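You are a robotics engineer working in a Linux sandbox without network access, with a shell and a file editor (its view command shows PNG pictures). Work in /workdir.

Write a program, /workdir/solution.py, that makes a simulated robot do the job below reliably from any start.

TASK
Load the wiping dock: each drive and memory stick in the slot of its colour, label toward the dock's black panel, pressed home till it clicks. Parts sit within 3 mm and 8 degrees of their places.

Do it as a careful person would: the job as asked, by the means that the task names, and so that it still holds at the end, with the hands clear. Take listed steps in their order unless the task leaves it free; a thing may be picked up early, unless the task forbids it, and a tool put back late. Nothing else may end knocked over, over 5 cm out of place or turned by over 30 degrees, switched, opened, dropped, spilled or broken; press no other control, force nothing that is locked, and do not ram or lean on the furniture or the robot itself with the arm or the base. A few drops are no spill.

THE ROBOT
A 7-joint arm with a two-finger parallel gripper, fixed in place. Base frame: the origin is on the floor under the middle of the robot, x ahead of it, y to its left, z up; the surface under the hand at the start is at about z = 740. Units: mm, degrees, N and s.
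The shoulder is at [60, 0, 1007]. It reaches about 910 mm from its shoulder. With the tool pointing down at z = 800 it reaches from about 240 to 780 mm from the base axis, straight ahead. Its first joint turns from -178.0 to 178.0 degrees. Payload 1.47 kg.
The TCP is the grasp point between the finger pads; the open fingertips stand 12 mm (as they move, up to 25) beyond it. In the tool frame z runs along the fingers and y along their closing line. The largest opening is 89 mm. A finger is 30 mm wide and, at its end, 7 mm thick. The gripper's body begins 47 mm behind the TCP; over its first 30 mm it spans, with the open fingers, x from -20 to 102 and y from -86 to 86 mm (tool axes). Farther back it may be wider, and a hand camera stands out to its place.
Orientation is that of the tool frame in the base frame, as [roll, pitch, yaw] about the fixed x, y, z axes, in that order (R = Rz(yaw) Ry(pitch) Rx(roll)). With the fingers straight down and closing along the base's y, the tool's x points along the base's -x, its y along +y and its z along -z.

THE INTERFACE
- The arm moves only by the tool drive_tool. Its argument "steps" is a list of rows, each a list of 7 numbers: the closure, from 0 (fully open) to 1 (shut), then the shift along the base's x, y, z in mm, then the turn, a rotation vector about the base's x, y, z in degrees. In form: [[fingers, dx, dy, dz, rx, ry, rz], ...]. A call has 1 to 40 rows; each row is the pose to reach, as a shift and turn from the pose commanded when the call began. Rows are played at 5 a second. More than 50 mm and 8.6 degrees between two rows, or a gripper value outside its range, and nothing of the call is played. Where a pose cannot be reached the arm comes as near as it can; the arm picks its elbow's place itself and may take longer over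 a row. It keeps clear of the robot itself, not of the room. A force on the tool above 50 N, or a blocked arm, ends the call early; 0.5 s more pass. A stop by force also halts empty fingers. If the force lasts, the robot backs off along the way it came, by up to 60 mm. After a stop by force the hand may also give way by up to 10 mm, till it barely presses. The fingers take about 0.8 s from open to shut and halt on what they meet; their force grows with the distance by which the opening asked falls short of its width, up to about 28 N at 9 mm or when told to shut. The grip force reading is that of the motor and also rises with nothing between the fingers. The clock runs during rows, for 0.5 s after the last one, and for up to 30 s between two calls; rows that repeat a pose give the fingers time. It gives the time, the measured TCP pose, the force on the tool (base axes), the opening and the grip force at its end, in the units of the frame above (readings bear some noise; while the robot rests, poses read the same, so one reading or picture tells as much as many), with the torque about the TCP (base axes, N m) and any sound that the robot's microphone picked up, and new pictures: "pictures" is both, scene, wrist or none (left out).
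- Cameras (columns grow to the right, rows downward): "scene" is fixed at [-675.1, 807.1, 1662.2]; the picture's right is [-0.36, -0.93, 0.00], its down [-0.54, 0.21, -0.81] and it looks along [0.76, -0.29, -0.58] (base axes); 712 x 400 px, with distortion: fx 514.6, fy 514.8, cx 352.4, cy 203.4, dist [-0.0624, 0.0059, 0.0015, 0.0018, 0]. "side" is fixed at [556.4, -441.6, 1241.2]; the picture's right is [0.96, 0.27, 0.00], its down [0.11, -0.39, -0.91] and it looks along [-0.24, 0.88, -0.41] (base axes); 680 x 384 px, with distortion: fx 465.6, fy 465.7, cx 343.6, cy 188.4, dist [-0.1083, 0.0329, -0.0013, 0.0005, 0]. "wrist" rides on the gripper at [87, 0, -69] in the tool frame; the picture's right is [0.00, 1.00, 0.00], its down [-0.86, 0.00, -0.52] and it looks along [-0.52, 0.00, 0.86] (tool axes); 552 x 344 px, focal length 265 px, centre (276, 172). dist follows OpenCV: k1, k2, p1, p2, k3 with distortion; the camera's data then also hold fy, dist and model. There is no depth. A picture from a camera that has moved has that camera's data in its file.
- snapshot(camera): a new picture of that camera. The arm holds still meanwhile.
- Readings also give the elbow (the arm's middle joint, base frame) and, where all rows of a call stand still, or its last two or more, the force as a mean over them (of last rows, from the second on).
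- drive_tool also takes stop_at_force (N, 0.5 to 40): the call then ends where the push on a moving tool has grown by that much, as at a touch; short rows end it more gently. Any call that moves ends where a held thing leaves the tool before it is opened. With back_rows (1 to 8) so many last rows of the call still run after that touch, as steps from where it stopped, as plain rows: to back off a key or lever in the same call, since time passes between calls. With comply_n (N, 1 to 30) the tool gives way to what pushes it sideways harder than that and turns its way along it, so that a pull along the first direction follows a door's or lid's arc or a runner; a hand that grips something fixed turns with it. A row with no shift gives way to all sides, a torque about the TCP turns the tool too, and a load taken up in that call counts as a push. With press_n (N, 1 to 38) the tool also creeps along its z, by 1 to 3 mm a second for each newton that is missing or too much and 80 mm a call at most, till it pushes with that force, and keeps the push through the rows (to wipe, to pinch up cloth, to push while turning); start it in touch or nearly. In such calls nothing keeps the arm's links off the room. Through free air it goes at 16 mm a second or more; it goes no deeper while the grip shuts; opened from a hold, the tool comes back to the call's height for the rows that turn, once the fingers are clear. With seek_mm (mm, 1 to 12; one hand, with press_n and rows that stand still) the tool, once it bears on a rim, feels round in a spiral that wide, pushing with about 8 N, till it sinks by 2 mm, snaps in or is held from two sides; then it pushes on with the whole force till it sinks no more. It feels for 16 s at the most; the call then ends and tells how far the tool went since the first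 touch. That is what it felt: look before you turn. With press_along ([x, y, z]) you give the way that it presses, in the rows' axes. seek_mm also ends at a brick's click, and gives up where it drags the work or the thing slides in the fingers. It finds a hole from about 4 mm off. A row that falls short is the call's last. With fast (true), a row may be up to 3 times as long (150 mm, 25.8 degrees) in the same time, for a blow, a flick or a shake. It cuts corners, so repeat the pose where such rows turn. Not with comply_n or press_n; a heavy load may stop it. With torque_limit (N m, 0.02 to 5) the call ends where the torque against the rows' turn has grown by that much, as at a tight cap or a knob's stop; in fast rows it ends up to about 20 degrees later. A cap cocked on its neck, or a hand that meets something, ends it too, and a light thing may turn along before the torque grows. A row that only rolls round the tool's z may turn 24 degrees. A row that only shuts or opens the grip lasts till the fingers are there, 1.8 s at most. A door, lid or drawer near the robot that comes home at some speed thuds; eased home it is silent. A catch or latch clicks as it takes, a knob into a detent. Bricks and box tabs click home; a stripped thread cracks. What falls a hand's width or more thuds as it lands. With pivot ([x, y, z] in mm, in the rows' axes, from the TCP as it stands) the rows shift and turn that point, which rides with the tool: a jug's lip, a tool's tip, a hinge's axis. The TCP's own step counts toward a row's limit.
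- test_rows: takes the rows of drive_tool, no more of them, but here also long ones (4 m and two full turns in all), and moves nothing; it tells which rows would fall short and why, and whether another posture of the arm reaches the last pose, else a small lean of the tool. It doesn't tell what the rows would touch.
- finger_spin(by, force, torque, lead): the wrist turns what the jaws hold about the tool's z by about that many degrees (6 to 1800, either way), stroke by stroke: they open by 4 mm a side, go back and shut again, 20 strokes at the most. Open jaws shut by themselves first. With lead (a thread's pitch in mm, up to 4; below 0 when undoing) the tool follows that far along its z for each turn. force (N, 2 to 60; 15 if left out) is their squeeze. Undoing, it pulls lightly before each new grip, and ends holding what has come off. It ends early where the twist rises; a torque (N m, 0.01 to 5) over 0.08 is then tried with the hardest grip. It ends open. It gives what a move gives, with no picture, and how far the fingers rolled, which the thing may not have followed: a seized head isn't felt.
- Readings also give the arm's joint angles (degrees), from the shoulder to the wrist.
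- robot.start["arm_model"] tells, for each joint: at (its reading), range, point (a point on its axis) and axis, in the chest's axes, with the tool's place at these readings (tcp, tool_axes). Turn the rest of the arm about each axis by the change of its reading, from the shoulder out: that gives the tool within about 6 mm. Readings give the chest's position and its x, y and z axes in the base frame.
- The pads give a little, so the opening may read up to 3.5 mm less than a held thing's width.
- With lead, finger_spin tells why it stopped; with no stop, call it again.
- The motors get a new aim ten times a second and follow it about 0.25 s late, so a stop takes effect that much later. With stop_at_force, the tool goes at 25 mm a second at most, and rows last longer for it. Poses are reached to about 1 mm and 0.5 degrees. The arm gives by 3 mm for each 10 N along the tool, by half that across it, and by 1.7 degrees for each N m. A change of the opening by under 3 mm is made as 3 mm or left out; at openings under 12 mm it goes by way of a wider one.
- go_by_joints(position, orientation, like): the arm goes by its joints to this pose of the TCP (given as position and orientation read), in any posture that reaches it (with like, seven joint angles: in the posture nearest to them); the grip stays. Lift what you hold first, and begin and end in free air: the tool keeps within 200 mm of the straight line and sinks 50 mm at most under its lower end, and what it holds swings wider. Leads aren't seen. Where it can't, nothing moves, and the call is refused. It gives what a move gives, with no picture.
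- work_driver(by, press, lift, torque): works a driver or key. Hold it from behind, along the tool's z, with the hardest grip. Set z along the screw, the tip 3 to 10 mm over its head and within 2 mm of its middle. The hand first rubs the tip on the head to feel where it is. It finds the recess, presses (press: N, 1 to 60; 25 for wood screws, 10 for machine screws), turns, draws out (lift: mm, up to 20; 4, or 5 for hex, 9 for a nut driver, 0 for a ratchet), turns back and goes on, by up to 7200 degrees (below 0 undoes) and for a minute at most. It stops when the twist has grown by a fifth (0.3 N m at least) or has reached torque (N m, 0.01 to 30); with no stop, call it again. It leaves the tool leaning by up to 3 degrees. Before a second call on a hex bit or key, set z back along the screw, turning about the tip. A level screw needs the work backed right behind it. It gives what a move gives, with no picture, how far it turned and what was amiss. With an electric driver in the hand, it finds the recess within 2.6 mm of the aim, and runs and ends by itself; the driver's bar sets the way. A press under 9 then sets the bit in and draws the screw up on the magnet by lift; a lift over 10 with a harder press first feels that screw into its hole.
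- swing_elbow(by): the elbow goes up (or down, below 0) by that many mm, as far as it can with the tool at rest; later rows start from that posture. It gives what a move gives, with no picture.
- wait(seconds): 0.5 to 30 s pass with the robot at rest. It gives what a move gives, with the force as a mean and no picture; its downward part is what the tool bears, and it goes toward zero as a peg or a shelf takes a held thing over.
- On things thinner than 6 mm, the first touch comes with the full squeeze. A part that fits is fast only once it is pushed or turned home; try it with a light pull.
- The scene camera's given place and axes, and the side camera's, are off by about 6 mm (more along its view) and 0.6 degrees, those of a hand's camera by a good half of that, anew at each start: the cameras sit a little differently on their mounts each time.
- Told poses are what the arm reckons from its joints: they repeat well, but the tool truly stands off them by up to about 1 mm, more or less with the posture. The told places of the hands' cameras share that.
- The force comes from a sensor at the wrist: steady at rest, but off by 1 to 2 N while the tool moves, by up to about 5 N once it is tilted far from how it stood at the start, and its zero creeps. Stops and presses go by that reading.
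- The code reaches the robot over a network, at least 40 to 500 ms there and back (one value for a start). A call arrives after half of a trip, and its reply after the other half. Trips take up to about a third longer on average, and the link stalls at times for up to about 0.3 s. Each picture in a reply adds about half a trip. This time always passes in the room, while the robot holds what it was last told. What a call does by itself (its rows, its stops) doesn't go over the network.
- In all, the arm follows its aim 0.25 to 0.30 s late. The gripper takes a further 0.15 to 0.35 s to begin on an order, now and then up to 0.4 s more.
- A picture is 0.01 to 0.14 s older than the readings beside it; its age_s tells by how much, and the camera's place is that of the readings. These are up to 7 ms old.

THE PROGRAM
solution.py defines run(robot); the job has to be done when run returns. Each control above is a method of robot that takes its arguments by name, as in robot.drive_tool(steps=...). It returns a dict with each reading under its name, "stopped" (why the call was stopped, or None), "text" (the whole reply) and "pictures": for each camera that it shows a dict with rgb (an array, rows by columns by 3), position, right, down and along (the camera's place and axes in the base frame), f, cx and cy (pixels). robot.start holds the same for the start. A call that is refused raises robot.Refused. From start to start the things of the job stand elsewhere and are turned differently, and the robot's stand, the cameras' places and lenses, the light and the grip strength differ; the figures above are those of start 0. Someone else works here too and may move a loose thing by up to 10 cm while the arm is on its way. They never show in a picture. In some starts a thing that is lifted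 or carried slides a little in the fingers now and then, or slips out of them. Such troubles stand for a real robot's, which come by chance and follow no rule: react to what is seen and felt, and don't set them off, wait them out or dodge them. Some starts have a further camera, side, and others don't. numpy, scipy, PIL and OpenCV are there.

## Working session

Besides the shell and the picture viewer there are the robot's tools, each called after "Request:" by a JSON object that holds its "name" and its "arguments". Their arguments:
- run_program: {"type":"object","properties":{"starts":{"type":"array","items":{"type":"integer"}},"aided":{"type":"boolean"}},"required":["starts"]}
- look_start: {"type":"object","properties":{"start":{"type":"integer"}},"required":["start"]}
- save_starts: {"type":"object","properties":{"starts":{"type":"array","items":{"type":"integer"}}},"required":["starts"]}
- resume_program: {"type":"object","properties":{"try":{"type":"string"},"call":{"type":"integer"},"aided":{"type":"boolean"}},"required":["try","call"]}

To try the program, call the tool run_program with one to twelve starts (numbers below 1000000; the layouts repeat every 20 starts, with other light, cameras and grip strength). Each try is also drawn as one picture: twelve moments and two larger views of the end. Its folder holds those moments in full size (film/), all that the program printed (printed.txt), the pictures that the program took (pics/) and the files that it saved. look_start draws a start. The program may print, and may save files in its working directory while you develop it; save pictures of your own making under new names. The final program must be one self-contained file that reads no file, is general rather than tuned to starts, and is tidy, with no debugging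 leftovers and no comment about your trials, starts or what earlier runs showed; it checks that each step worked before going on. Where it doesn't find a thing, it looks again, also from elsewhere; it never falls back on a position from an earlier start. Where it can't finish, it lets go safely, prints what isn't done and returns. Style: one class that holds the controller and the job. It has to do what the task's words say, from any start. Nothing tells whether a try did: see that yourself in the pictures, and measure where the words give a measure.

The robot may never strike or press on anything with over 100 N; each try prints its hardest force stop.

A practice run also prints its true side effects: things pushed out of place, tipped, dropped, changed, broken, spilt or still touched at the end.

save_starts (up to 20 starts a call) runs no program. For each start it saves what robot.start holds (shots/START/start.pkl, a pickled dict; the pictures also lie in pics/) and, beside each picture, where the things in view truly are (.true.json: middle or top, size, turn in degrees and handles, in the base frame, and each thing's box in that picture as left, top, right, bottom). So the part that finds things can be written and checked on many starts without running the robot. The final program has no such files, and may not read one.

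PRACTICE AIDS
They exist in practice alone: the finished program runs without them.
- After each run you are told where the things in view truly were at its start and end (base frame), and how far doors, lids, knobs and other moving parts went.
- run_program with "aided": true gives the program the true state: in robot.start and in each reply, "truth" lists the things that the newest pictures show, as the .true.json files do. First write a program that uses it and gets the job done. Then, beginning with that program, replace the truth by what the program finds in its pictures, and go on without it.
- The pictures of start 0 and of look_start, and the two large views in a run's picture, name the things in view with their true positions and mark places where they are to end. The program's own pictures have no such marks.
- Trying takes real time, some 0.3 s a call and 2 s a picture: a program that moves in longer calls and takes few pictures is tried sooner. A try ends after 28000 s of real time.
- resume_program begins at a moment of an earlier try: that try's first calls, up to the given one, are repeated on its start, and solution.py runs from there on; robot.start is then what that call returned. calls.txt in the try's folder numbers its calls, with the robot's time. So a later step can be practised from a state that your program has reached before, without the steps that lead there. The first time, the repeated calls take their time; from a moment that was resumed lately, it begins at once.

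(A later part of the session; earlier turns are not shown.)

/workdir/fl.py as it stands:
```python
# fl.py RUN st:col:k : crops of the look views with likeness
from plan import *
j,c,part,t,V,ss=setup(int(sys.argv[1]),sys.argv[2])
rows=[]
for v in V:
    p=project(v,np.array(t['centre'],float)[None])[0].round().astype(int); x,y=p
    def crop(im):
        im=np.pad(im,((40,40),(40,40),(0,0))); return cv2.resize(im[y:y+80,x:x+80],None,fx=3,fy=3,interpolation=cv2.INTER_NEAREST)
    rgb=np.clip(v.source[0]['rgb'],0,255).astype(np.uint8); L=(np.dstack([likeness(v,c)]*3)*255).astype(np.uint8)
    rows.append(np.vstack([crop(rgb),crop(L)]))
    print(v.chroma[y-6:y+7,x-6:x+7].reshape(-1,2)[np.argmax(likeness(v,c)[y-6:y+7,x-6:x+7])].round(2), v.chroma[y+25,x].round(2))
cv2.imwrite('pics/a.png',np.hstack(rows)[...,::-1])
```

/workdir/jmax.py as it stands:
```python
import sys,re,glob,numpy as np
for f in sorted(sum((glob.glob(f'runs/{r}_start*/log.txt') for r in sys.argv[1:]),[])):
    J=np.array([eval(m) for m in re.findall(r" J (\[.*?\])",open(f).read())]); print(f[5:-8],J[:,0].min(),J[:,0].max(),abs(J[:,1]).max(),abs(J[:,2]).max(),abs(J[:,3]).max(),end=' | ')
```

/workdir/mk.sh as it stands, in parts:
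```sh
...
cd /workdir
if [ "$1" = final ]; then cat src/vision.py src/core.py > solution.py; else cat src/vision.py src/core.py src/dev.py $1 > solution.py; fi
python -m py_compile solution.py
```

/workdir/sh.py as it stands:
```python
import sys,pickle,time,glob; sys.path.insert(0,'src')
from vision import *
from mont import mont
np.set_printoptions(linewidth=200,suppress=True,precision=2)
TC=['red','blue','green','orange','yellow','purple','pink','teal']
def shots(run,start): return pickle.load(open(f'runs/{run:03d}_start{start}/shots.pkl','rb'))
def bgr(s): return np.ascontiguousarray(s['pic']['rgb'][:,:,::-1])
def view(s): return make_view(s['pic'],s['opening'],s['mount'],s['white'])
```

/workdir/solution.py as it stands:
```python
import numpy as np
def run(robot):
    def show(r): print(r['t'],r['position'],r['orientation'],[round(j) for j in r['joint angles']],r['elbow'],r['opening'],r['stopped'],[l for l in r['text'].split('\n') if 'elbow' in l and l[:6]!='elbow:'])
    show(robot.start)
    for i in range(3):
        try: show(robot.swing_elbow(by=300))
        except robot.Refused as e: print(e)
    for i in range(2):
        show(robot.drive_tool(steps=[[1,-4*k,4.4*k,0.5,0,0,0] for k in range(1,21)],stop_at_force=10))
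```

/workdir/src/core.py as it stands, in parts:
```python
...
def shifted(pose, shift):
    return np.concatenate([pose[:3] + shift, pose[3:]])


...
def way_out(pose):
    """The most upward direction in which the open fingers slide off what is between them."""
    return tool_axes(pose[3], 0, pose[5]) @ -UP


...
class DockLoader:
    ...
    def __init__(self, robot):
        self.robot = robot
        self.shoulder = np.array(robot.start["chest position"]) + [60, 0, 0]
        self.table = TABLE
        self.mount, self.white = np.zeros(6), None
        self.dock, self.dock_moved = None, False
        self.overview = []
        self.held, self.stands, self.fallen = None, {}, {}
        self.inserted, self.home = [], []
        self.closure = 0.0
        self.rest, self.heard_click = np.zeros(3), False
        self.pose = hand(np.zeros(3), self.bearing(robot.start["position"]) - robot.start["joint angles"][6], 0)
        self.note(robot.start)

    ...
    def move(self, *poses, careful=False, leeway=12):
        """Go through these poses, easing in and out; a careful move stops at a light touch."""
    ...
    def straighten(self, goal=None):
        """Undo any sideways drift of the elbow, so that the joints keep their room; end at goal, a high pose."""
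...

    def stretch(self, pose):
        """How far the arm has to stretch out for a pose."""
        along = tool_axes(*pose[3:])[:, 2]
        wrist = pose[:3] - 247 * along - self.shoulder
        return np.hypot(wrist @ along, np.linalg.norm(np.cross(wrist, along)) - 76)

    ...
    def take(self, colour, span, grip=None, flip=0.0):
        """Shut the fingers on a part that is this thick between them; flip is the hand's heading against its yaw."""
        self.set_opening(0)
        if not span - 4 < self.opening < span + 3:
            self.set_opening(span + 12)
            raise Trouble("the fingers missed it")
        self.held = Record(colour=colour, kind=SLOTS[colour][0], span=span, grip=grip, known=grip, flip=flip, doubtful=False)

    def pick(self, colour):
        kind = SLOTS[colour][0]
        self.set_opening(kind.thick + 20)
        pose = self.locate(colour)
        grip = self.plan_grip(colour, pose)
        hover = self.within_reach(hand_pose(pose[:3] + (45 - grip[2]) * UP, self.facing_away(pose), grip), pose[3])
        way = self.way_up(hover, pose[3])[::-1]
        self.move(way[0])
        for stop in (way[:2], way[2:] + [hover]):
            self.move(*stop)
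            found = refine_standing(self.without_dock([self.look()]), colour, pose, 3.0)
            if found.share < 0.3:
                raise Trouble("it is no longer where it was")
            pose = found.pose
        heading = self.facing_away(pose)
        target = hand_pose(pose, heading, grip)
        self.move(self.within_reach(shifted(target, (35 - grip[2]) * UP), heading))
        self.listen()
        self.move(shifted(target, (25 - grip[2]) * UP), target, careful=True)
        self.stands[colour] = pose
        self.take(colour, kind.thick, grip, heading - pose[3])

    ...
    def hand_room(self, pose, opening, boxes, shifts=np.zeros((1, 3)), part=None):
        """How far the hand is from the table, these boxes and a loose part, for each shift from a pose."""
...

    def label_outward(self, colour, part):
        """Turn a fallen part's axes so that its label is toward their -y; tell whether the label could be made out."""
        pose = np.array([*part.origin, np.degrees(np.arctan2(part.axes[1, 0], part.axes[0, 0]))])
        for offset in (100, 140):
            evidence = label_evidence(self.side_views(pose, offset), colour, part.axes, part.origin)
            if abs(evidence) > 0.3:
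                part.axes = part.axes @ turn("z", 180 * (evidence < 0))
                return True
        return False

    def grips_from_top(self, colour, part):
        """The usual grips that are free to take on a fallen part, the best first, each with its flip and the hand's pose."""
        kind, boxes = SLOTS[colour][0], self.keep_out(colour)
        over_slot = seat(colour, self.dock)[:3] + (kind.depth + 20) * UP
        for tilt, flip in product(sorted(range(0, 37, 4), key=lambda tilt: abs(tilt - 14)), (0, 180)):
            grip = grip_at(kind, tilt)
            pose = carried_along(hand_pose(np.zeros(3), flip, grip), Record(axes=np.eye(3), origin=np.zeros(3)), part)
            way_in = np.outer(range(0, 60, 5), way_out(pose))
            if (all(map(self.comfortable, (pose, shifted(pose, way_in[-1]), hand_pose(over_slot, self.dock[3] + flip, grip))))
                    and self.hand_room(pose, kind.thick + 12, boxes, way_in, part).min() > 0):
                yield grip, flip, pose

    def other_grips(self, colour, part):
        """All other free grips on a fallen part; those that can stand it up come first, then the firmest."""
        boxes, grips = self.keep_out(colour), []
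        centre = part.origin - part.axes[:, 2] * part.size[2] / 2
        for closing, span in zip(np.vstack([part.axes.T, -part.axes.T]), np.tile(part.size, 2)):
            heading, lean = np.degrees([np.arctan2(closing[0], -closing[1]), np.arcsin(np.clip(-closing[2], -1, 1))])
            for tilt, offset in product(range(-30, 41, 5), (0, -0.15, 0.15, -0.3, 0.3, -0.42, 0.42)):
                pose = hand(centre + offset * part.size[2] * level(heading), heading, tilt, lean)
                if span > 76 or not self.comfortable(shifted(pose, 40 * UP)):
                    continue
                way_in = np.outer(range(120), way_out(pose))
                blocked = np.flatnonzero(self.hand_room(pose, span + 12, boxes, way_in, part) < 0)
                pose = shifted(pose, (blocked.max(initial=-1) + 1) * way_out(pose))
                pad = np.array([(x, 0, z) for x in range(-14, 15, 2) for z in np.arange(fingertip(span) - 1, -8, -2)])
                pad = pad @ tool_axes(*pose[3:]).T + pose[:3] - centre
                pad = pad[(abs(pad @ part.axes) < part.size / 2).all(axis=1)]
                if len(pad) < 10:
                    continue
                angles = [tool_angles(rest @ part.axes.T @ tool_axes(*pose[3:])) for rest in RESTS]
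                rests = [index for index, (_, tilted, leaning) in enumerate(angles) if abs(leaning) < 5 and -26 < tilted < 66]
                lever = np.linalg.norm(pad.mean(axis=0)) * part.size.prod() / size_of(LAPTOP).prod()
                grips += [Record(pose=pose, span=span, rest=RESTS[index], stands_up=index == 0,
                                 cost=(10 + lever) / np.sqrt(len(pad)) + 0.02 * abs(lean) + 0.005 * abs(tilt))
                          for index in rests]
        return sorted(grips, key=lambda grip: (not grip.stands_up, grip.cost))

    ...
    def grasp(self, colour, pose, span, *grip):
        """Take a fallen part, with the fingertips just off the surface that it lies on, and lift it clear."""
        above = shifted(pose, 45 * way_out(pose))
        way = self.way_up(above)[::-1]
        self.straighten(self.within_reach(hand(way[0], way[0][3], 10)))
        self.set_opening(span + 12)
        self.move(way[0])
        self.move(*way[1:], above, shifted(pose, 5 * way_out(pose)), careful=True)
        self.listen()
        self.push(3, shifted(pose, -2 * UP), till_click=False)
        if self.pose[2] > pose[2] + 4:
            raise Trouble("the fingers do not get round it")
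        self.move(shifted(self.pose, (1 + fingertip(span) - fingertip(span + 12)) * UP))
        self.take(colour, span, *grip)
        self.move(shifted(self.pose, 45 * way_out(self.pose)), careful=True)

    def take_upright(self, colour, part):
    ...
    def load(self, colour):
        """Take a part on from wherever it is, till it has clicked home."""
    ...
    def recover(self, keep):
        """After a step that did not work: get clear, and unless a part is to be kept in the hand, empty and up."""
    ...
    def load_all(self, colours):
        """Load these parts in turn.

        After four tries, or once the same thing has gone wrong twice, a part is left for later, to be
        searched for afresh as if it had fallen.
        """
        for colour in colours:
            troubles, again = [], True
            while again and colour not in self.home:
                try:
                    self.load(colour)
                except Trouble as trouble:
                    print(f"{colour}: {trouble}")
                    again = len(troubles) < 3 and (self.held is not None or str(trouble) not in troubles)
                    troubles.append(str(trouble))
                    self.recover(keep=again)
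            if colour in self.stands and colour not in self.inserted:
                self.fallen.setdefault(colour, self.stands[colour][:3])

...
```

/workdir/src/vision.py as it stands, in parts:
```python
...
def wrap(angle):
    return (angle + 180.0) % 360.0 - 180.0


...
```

Request:
{"name": "resume_program", "arguments": {"try": "runs/022_start60", "call": 95, "aided": true}}

```text
start 60: the program ran to its end; ended at 210 s after 5 calls; force stops 0; side effects: wd pink is still touched; picture: runs/023_start60/film.png
truly, at the start (base frame, mm): wiping dock middle [336.0, 468.0, 771.0], turned 132.0 degrees; desktop drive middle [99.0, 660.0, 823.0], turned 62.0 degrees; desktop drive middle [161.0, 627.0, 823.0], turned -118.0 degrees; laptop drive middle [546.0, 250.0, 800.0], turned -151.0 degrees; laptop drive middle [575.0, 198.0, 800.0], turned 29.0 degrees; memory stick middle [504.0, 141.0, 786.0], turned -151.0 degrees; memory stick middle [460.0, 219.0, 786.0], turned 29.0 degrees; memory stick middle [526.0, 101.0, 786.0], turned 29.0 degrees; memory stick middle [482.0, 180.0, 786.0], turned -151.0 degrees; mailer leaflet middle [650.0, 452.0, 873.0], turned 135.0 degrees; stick holder middle [544.0, 192.0, 755.0], turned -61.0 degrees
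truly, at the end (base frame, mm): wiping dock middle [336.0, 468.0, 771.0], turned 132.0 degrees; desktop drive middle [99.0, 660.0, 823.0], turned 62.0 degrees; desktop drive middle [161.0, 627.0, 823.0], turned -118.0 degrees; laptop drive middle [546.0, 250.0, 800.0], turned -151.0 degrees; laptop drive middle [575.0, 198.0, 800.0], turned 29.0 degrees; memory stick middle [504.0, 141.0, 786.0], turned -151.0 degrees; memory stick middle [460.0, 219.0, 786.0], turned 29.0 degrees; memory stick middle [303.0, 500.0, 854.0], turned 132.0 degrees; memory stick middle [273.0, 584.0, 818.0], turned 132.0 degrees; drive holder middle [130.0, 643.0, 755.0], turned -28.0 degrees; dock leaflet middle [331.0, 768.0, 873.0], turned -43.0 degrees; mailer leaflet middle [650.0, 452.0, 873.0], turned 135.0 degrees; stick holder middle [544.0, 192.0, 755.0], turned -61.0 degrees
truly, parts that move: mailer tuck flap turns from 90 (shut) to 0 (open) degrees: -0 at the start, -0 to -0 on the way, -0 at the end; mailer right lid wing turns from 90 (shut) to 0 (open) degrees: 0 at the start, 0 to 0 on the way, 0 at the end; mailer lid turns from 90 (shut) to 0 (open) degrees: -0 at the start, -0 to -0 on the way, -0 at the end
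195.7 [456.3, 331.5, 871.9] [-179.8, -14.0, 131.4] [153, -39, -109, 112, -28, 57, -76] [260.2, -44.9, 1222.0] 8.8 None []
197.0 [456.2, 332.0, 872.4] [-179.9, -14.0, 131.4] [170, -24, -130, 113, -5, 52, -91] [215.0, 11.9, 1261.1] 8.8 None []
197.9 [456.5, 331.7, 872.3] [-179.9, -14.0, 131.4] [170, -24, -130, 113, -5, 52, -91] [215.0, 11.9, 1261.1] 8.8 None []
198.9 [456.5, 331.7, 872.3] [-179.9, -14.0, 131.4] [170, -24, -130, 113, -5, 52, -91] [215.0, 11.9, 1261.1] 8.8 None []
204.3 [377.4, 419.9, 872.7] [-179.9, -14.0, 131.3] [170, -33, -115, 114, -21, 51, -68] [244.0, 14.9, 1241.0] 8.8 None []
209.5 [304.2, 499.3, 873.4] [-179.9, -14.0, 131.7] [176, -69, -91, 105, -62, 72, -34] [338.0, 31.1, 1110.0] 8.8 None []
```

```bash
cd /workdir && cat > j3.py <<'EOF'
import sys,re,glob,numpy as np
R=[]
for f in sorted(sum((glob.glob(f'runs/{r}_start*/log.txt') for r in sys.argv[1:]),[])):
    for seg in open(f).read().split('=====')[1:]:
        L=[(l.split()[2],eval(re.search(r" J (\[.*?\])",l).group(1))) for l in seg.split('\n') if ' J [' in l and 'inspect' not in l]
        k=[i for i,(t,_) in enumerate(L) if t.endswith('pick/move')]
        if not k: continue
        i=k[-4] if len(k)>3 else k[0]; J=np.array([j for _,j in L[i:]]); R.append((abs(L[i][1][1]),abs(J[:,1]).max(),J[:,0].max(),J[:,0].min(),abs(J[:,3]).max()))
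R=np.array(R)
for lo,hi in((0,5),(5,10),(10,15),(15,20),(20,30),(30,45),(45,200)):
    A=R[(R[:,0]>=lo)&(R[:,0]<hi)]
    if len(A): print(lo,hi,len(A),'maxJ3',np.percentile(A[:,1],[50,90,100]).round(),'J1',A[:,3].min(),A[:,2].max(),'J7',A[:,4].max())
EOF
python j3.py 020 021 022
```

```text
0 5 22 maxJ3 [23. 29. 76.] J1 -13 100 J7 139
5 10 19 maxJ3 [15. 31. 49.] J1 11 92 J7 141
10 15 25 maxJ3 [16. 32. 55.] J1 1 97 J7 138
15 20 34 maxJ3 [20. 45. 52.] J1 5 103 J7 144
20 30 39 maxJ3 [30. 47. 54.] J1 16 115 J7 144
30 45 25 maxJ3 [ 43.  63. 104.] J1 -1 146 J7 136
45 200 27 maxJ3 [ 68. 129. 131.] J1 28 176 J7 145
```

```bash
cd /workdir && OMP_NUM_THREADS=1 python plan.py 22 60:pink:0 60:pink:2 | cut -c1-200; grep -E "^3(6[4-9]|70) " runs/022_start60/log.txt | sed 's/work\/load_all\/_load2\///' | cut -c1-150; OMP_NUM_THREADS=1 python fl.py 22 60:pink:0 >/dev/null
```

```text
60:pink:0 centre [288. 523. 811.] up [-1.  0.  0.] share 0.79 true ([288.0, 524.0, 811.0], 90)
   8 grips lay span 56.0 cost 1.7 [ 288.  523.  822. -137.    0.   -0.] -> [641.  45. 760.  -0.  -0.  -0.] 2s
60:pink:2 centre [288. 524. 811.] up [ 1. -0.  0.] share 0.85 true ([288.0, 524.0, 811.0], 90)
   8 grips lay span 56.0 cost 1.7 [ 288.  524.  822. -137.    0.   -0.] -> [642.  44. 760.  -0.  -0.  -0.] 2s
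364 654.9 retrieve/stand_up/grasp/straighten 0 [288.5, 523.4, 1086.1] [179.8, -10.1, -137.1] F [0.4, 0.5, -0.1] T [-0.07, 0.05, 0.01] op 88.8 0.2 J [4
365 656.7 retrieve/stand_up/grasp/set_opening 3 [288.3, 523.4, 1085.2] [179.8, -10.1, -137.2] F [-0.1, 0.3, -0.3] T [-0.04, -0.03, 0.0] op 67.5 0.0 J 
366 658.2 retrieve/stand_up/grasp/move 4 [287.6, 522.8, 1085.2] [-179.6, 0.2, -137.0] F [-0.1, 0.4, -0.2] T [-0.05, -0.03, 0.0] op 67.5 0.1 J [35, 45,
367 663.6 retrieve/stand_up/grasp/move 20 [288.3, 524.1, 965.3] [180.0, -0.1, -137.0] F [-0.1, 0.6, -0.4] T [-0.07, -0.03, 0.01] op 67.5 0.0 J [31, 44
368 669.1 retrieve/stand_up/grasp/move 20 [288.6, 524.1, 845.4] [180.0, -0.1, -137.0] F [-0.2, 0.4, -0.4] T [-0.05, -0.04, 0.01] op 67.5 0.1 J [32, 40
369 670.7 retrieve/stand_up/grasp/move 4 [288.6, 524.3, 827.6] [180.0, -0.1, -137.0] F [-0.1, 0.8, -0.2] T [-0.1, -0.03, 0.0] op 67.5 0.1 J [33, 39, -
370 671.5 retrieve/stand_up/grasp/push 1 [288.6, 524.2, 827.5] [-179.9, 0.0, -137.0] F [0.1, 1.0, 3.9] T [-0.29, -0.04, 0.01] op 67.5 0.0 J [33, 39, -
```

View /workdir/pics/a.png

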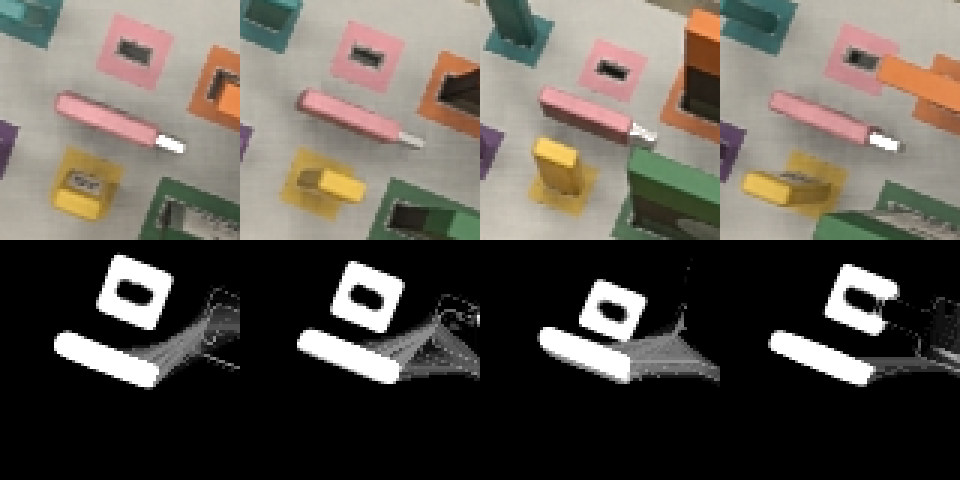

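```bash
cd /workdir && python - <<'EOF'
p='src/core.py'; s=open(p).read()
def rep(a,b,n=1):
    global s
    assert s.count(a)==n,(a,s.count(a)); s=s.replace(a,b)
rep('''    def stretch(self, pose):''','''    def go_above(self, pose):
        """Go to a high pose from which the hand is to descend, and arrive with the elbow straight."""
        self.move(pose, leeway=np.inf)
        if abs(self.joints[2]) > 25:
            self.straighten(pose)
        self.move(pose)

    def stretch(self, pose):''')
rep('''        self.move(way[0])
        for stop in (way[:2]''','''        self.go_above(way[0])
        for stop in (way[:2]''')
rep('''        self.move(way[0])
        self.move(*way[1:], above, careful=True)''','''        self.go_above(way[0])
        self.move(*way[1:], above, careful=True)''')
old=s[s.index("        After four tries, or once"):s.index("            if colour in self.stands and colour not in self.inserted:")]
new='''        When the same thing keeps going wrong, a held part is set down and taken anew; any other is left
        for later, to be searched for afresh as if it had fallen.
        """
        for colour in colours:
            troubles, again = [], True
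            while again and colour not in self.home:
                try:
                    self.load(colour)
                except Trouble as trouble:
                    print(f"{colour}: {trouble}")
                    troubles.append(str(trouble))
                    repeats = troubles.count(str(trouble))
                    again = len(troubles) < 7 and (self.held is not None or repeats < 2)
                    self.recover(keep=again and repeats < 3)
'''
rep(old,new)
rep("        self.inserted, self.home = [], []\n","        self.inserted, self.home, self.failed_grips = [], [], []\n")
rep('''    def label_outward(''','''    def untried(self, pose):
        return all(np.linalg.norm([*(pose - other)[:2], *wrap((pose - other)[3:])]) > 12 for other in self.failed_grips)

    def label_outward(''')
rep("                    and self.hand_room(pose, kind.thick + 12, boxes, way_in, part).min() > 0):","                    and self.untried(pose) and self.hand_room(pose, kind.thick + 12, boxes, way_in, part).min() > 0):")
rep("                if len(pad) < 10:","                if len(pad) < 10 or not self.untried(pose):")
rep('''        self.move(way[0])
        self.move(*way[1:], above, shifted(pose, 5 * way_out(pose)), careful=True)''','''        self.move(way[0])
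        self.failed_grips.append(pose)
        self.move(*way[1:], above, shifted(pose, 5 * way_out(pose)), careful=True)''')
rep('''        self.take(colour, span, *grip)
''','''        self.take(colour, span, *grip)
        self.failed_grips.clear()
''')
open(p,'w').write(s)
EOF
grep -n "^def wrap" -A2 src/vision.py; ./mk.sh
```

```text
68:def wrap(angle):
69-    return (angle + 180.0) % 360.0 - 180.0
70-
```

Request:
{"name": "run_program", "arguments": {"starts": [60,64,72,98,73,65], "aided": true}}

```text
start 60: the program ran to its end; ended at 821 s after 481 calls; force stops 0; side effects: none; picture: runs/024_start60/film.png
truly, at the start (base frame, mm): wiping dock middle [336.0, 468.0, 771.0], turned 132.0 degrees; desktop drive middle [99.0, 660.0, 823.0], turned 62.0 degrees; desktop drive middle [161.0, 627.0, 823.0], turned -118.0 degrees; laptop drive middle [546.0, 250.0, 800.0], turned -151.0 degrees; laptop drive middle [575.0, 198.0, 800.0], turned 29.0 degrees; memory stick middle [504.0, 141.0, 786.0], turned -151.0 degrees; memory stick middle [460.0, 219.0, 786.0], turned 29.0 degrees; memory stick middle [526.0, 101.0, 786.0], turned 29.0 degrees; memory stick middle [482.0, 180.0, 786.0], turned -151.0 degrees; mailer leaflet middle [650.0, 452.0, 873.0], turned 135.0 degrees; stick holder middle [544.0, 192.0, 755.0], turned -61.0 degrees
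truly, at the end (base frame, mm): wiping dock middle [336.0, 468.0, 771.0], turned 132.0 degrees; desktop drive middle [377.0, 377.0, 836.0], turned 132.0 degrees; desktop drive middle [422.0, 417.0, 836.0], turned 132.0 degrees; laptop drive middle [308.0, 454.0, 824.0], turned 132.0 degrees; laptop drive middle [353.0, 494.0, 824.0], turned 132.0 degrees; memory stick middle [261.0, 508.0, 818.0], turned 132.0 degrees; memory stick middle [229.0, 544.0, 818.0], turned 131.0 degrees; memory stick middle [306.0, 547.0, 818.0], turned 131.0 degrees; memory stick middle [274.0, 584.0, 818.0], turned 132.0 degrees; dock leaflet middle [331.0, 768.0, 873.0], turned -43.0 degrees; mailer leaflet middle [650.0, 452.0, 873.0], turned 135.0 degrees; drive holder middle [130.0, 643.0, 755.0], turned -28.0 degrees; mailer tuck flap middle [603.0, 716.0, 741.0], turned to -0.0 degrees (shut 90.0, open 0.0)
truly, parts that move: mailer right lid wing turns from 90 (shut) to 0 (open) degrees: 0 at the start, 0 to 0 on the way, 0 at the end; mailer lid turns from 90 (shut) to 0 (open) degrees: -0 at the start, -0 to -0 on the way, -0 at the end; mailer left lid wing turns from 90 (shut) to 0 (open) degrees: 0 at the start, 0 to 0 on the way, 0 at the end; mailer tuck flap turns from 90 (shut) to 0 (open) degrees: -0 at the start, -0 to -0 on the way, -0 at the end
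All eight parts clicked home.
t 821.0 calls 481

start 64: the program ran to its end; ended at 914 s after 502 calls; force stops 0; side effects: none; picture: runs/024_start64/film.png
truly, at the start (base frame, mm): wiping dock middle [347.0, 394.0, 771.0], turned 136.0 degrees; desktop drive middle [129.0, 608.0, 823.0], turned 40.0 degrees; desktop drive middle [174.0, 555.0, 823.0], turned -140.0 degrees; laptop drive middle [583.0, 227.0, 800.0], turned -120.0 degrees; laptop drive middle [635.0, 197.0, 800.0], turned 60.0 degrees; memory stick middle [604.0, 111.0, 786.0], turned -120.0 degrees; memory stick middle [525.0, 156.0, 786.0], turned 60.0 degrees; memory stick middle [643.0, 89.0, 786.0], turned 60.0 degrees; memory stick middle [564.0, 134.0, 786.0], turned -120.0 degrees; stick holder middle [611.0, 176.0, 755.0], turned -30.0 degrees
truly, at the end (base frame, mm): wiping dock middle [347.0, 394.0, 771.0], turned 136.0 degrees; desktop drive middle [394.0, 306.0, 836.0], turned 136.0 degrees; desktop drive middle [436.0, 349.0, 836.0], turned 136.0 degrees; laptop drive middle [321.0, 378.0, 824.0], turned 136.0 degrees; laptop drive middle [362.0, 421.0, 824.0], turned 136.0 degrees; memory stick middle [269.0, 427.0, 818.0], turned 136.0 degrees; memory stick middle [235.0, 461.0, 818.0], turned 135.0 degrees; memory stick middle [311.0, 471.0, 818.0], turned 135.0 degrees; memory stick middle [276.0, 505.0, 818.0], turned 136.0 degrees; dock leaflet middle [362.0, 719.0, 873.0], turned -47.0 degrees; drive holder middle [152.0, 581.0, 755.0], turned -50.0 degrees; mailer leaflet middle [685.0, 417.0, 873.0], turned 135.0 degrees
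truly, parts that move: mailer tuck flap turns from 90 (shut) to 0 (open) degrees: -0 at the start, -0 to -0 on the way, -0 at the end
red: the hand was stopped on its way
All eight parts clicked home.
t 914.4 calls 502

start 72: the program ran to its end; ended at 835 s after 488 calls; force stops 0; side effects: none; picture: runs/024_start72/film.png
truly, at the start (base frame, mm): wiping dock middle [312.0, 394.0, 771.0], turned 135.0 degrees; desktop drive middle [106.0, 626.0, 823.0], turned 26.0 degrees; desktop drive middle [137.0, 563.0, 823.0], turned -154.0 degrees; laptop drive middle [497.0, 239.0, 800.0], turned -133.0 degrees; laptop drive middle [541.0, 199.0, 800.0], turned 47.0 degrees; memory stick middle [490.0, 122.0, 786.0], turned -133.0 degrees; memory stick middle [424.0, 184.0, 786.0], turned 47.0 degrees; memory stick middle [523.0, 92.0, 786.0], turned 47.0 degrees; memory stick middle [457.0, 153.0, 786.0], turned -133.0 degrees; stick holder middle [513.0, 183.0, 755.0], turned -43.0 degrees; mailer leaflet middle [615.0, 417.0, 873.0], turned 135.0 degrees
truly, at the end (base frame, mm): wiping dock middle [312.0, 394.0, 771.0], turned 135.0 degrees; desktop drive middle [357.0, 305.0, 836.0], turned 135.0 degrees; desktop drive middle [400.0, 347.0, 836.0], turned 135.0 degrees; laptop drive middle [285.0, 378.0, 824.0], turned 135.0 degrees; laptop drive middle [328.0, 420.0, 824.0], turned 135.0 degrees; memory stick middle [234.0, 430.0, 818.0], turned 135.0 degrees; memory stick middle [200.0, 464.0, 818.0], turned 134.0 degrees; memory stick middle [277.0, 471.0, 818.0], turned 135.0 degrees; memory stick middle [243.0, 506.0, 818.0], turned 135.0 degrees; dock leaflet middle [297.0, 727.0, 873.0], turned -50.0 degrees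; mailer leaflet middle [615.0, 417.0, 873.0], turned 135.0 degrees; drive holder middle [122.0, 594.0, 755.0], turned -64.0 degrees; mailer tuck flap middle [568.0, 681.0, 741.0], turned to -0.0 degrees (shut 90.0, open 0.0)
truly, parts that move: mailer tuck flap turns from 90 (shut) to 0 (open) degrees: -0 at the start, -0 to -0 on the way, -0 at the end
All eight parts clicked home.
t 835.1 calls 488

start 98: the program ran to its end; ended at 790 s after 499 calls; force stops 0; side effects: none; picture: runs/024_start98/film.png
truly, at the start (base frame, mm): wiping dock middle [336.0, 468.0, 771.0], turned -48.0 degrees; desktop drive middle [109.0, 727.0, 823.0], turned 31.0 degrees; desktop drive middle [144.0, 667.0, 823.0], turned -149.0 degrees; laptop drive middle [549.0, 279.0, 800.0], turned -127.0 degrees; laptop drive middle [597.0, 243.0, 800.0], turned 53.0 degrees; memory stick middle [555.0, 162.0, 786.0], turned -127.0 degrees; memory stick middle [483.0, 216.0, 786.0], turned 53.0 degrees; memory stick middle [591.0, 135.0, 786.0], turned 53.0 degrees; memory stick middle [519.0, 189.0, 786.0], turned -127.0 degrees
truly, at the end (base frame, mm): wiping dock middle [336.0, 468.0, 771.0], turned -48.0 degrees; desktop drive middle [295.0, 559.0, 836.0], turned -48.0 degrees; desktop drive middle [250.0, 520.0, 836.0], turned -48.0 degrees; laptop drive middle [364.0, 482.0, 824.0], turned -48.0 degrees; laptop drive middle [319.0, 443.0, 824.0], turned -48.0 degrees; memory stick middle [411.0, 428.0, 818.0], turned -48.0 degrees; memory stick middle [443.0, 393.0, 818.0], turned -49.0 degrees; memory stick middle [366.0, 389.0, 818.0], turned -49.0 degrees; memory stick middle [398.0, 353.0, 818.0], turned -49.0 degrees; stick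 holder middle [571.0, 225.0, 755.0], turned -37.0 degrees; mailer leaflet middle [650.0, 452.0, 873.0], turned 135.0 degrees
truly, parts that move: mailer tuck flap turns from 90 (shut) to 0 (open) degrees: -0 at the start, -0 to -0 on the way, -0 at the end; mailer lid turns from 90 (shut) to 0 (open) degrees: -0 at the start, -0 to -0 on the way, -0 at the end
All eight parts clicked home.
t 789.5 calls 499

start 73: the program ran to its end; ended at 864 s after 481 calls; force stops 0; side effects: none; picture: runs/024_start73/film.png
truly, at the start (base frame, mm): wiping dock middle [280.0, 455.0, 771.0], turned -59.0 degrees; desktop drive middle [37.0, 739.0, 823.0], turned 80.0 degrees; desktop drive middle [106.0, 727.0, 823.0], turned -100.0 degrees; laptop drive middle [539.0, 303.0, 800.0], turned -149.0 degrees; laptop drive middle [570.0, 251.0, 800.0], turned 31.0 degrees; memory stick middle [501.0, 192.0, 786.0], turned -149.0 degrees; memory stick middle [454.0, 269.0, 786.0], turned 31.0 degrees; memory stick middle [524.0, 153.0, 786.0], turned 31.0 degrees; memory stick middle [477.0, 231.0, 786.0], turned -149.0 degrees; stick holder middle [539.0, 244.0, 755.0], turned -59.0 degrees
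truly, at the end (base frame, mm): wiping dock middle [280.0, 455.0, 771.0], turned -59.0 degrees; desktop drive middle [257.0, 552.0, 836.0], turned -59.0 degrees; desktop drive middle [206.0, 522.0, 836.0], turned -59.0 degrees; laptop drive middle [310.0, 464.0, 824.0], turned -59.0 degrees; laptop drive middle [258.0, 433.0, 824.0], turned -59.0 degrees; memory stick middle [347.0, 401.0, 818.0], turned -60.0 degrees; memory stick middle [371.0, 360.0, 818.0], turned -59.0 degrees; memory stick middle [295.0, 371.0, 818.0], turned -60.0 degrees; memory stick middle [319.0, 330.0, 818.0], turned -59.0 degrees; stick holder middle [539.0, 244.0, 755.0], turned -59.0 degrees
truly, parts that move: mailer tuck flap turns from 90 (shut) to 0 (open) degrees: -0 at the start, -0 to -0 on the way, -0 at the end
All eight parts clicked home.
t 863.7 calls 481

start 65: the program ran to its end; ended at 906 s after 462 calls; force stops 0; side effects: none; picture: runs/024_start65/film.png
truly, at the start (base frame, mm): wiping dock middle [321.0, 322.0, 771.0], turned -51.0 degrees; desktop drive middle [76.0, 508.0, 823.0], turned 68.0 degrees; desktop drive middle [141.0, 481.0, 823.0], turned -112.0 degrees; laptop drive middle [490.0, 153.0, 800.0], turned -134.0 degrees; laptop drive middle [533.0, 111.0, 800.0], turned 46.0 degrees; memory stick middle [482.0, 36.0, 786.0], turned -134.0 degrees; memory stick middle [417.0, 99.0, 786.0], turned 46.0 degrees; memory stick middle [514.0, 5.0, 786.0], turned 46.0 degrees; memory stick middle [449.0, 67.0, 786.0], turned -134.0 degrees; stick holder middle [505.0, 96.0, 755.0], turned -44.0 degrees; mailer leaflet middle [650.0, 311.0, 873.0], turned 135.0 degrees
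truly, at the end (base frame, mm): wiping dock middle [321.0, 322.0, 771.0], turned -51.0 degrees; desktop drive middle [284.0, 415.0, 836.0], turned -51.0 degrees; desktop drive middle [238.0, 377.0, 836.0], turned -51.0 degrees; laptop drive middle [349.0, 334.0, 824.0], turned -51.0 degrees; laptop drive middle [302.0, 297.0, 824.0], turned -51.0 degrees; memory stick middle [395.0, 278.0, 818.0], turned -51.0 degrees; memory stick middle [424.0, 242.0, 818.0], turned -51.0 degrees; memory stick middle [348.0, 241.0, 818.0], turned -51.0 degrees; memory stick middle [378.0, 203.0, 818.0], turned -51.0 degrees; stick holder middle [505.0, 96.0, 755.0], turned -44.0 degrees
truly, parts that move: mailer tuck flap turns from 90 (shut) to 0 (open) degrees: -0 at the start, -0 to -0 on the way, -0 at the end; mailer right lid wing turns from 90 (shut) to 0 (open) degrees: 0 at the start, 0 to 0 on the way, 0 at the end
All eight parts clicked home.
t 905.9 calls 462
```

```bash
cd /workdir && ls && wc -l src/*.py solution.py && cp -r src src_v6 && OMP_NUM_THREADS=1 python jmax.py 024
```

```text
__pycache__
aim.py
cal.pkl
cal2.pkl
carry.py
cases.pkl
cases_old.pkl
col.py
col2.py
dock2.py
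dropview.py
fall.py
fall2.py
fl.py
fo.py
fv.py
g.py
geo1.py
held.py
held2.py
held3.py
hv.py
j3.py
jmax.py
lab.py
lab2.pkl
lab2.py
lay.py
layouts.pkl
lg.sh
margins.py
mk.sh
mklay.py
mont.py
ov.py
pale.py
parts.pkl
pics
places.py
plan.py
plan2.py
reach.py
reach2.py
reach3.py
runs
seated.py
seated2.py
seatz.py
sh.py
shots
sidev.py
slips.py
solution.py
src
src_v2
src_v3
src_v4
src_v5
start0
story.py
sv.py
t1.py
tour.py
tr.sh
vt.py
vt2.py
vt3.py
vt4.py
   931 src/core.py
    52 src/dev.py
    26 src/drops.py
    70 src/exp1.py
    36 src/exp2.py
    16 src/exp3.py
    18 src/exp4.py
   895 src/vision.py
  1878 solution.py
  3922 total
024_start60 18 95 60 24 134 | 024_start64 -111 86 151 45 174 | 024_start65 -70 88 109 30 135 | 024_start72 9 105 74 36 154 | 024_start73 19 94 45 25 160 | 024_start98 6 96 56 34 127 | 
```

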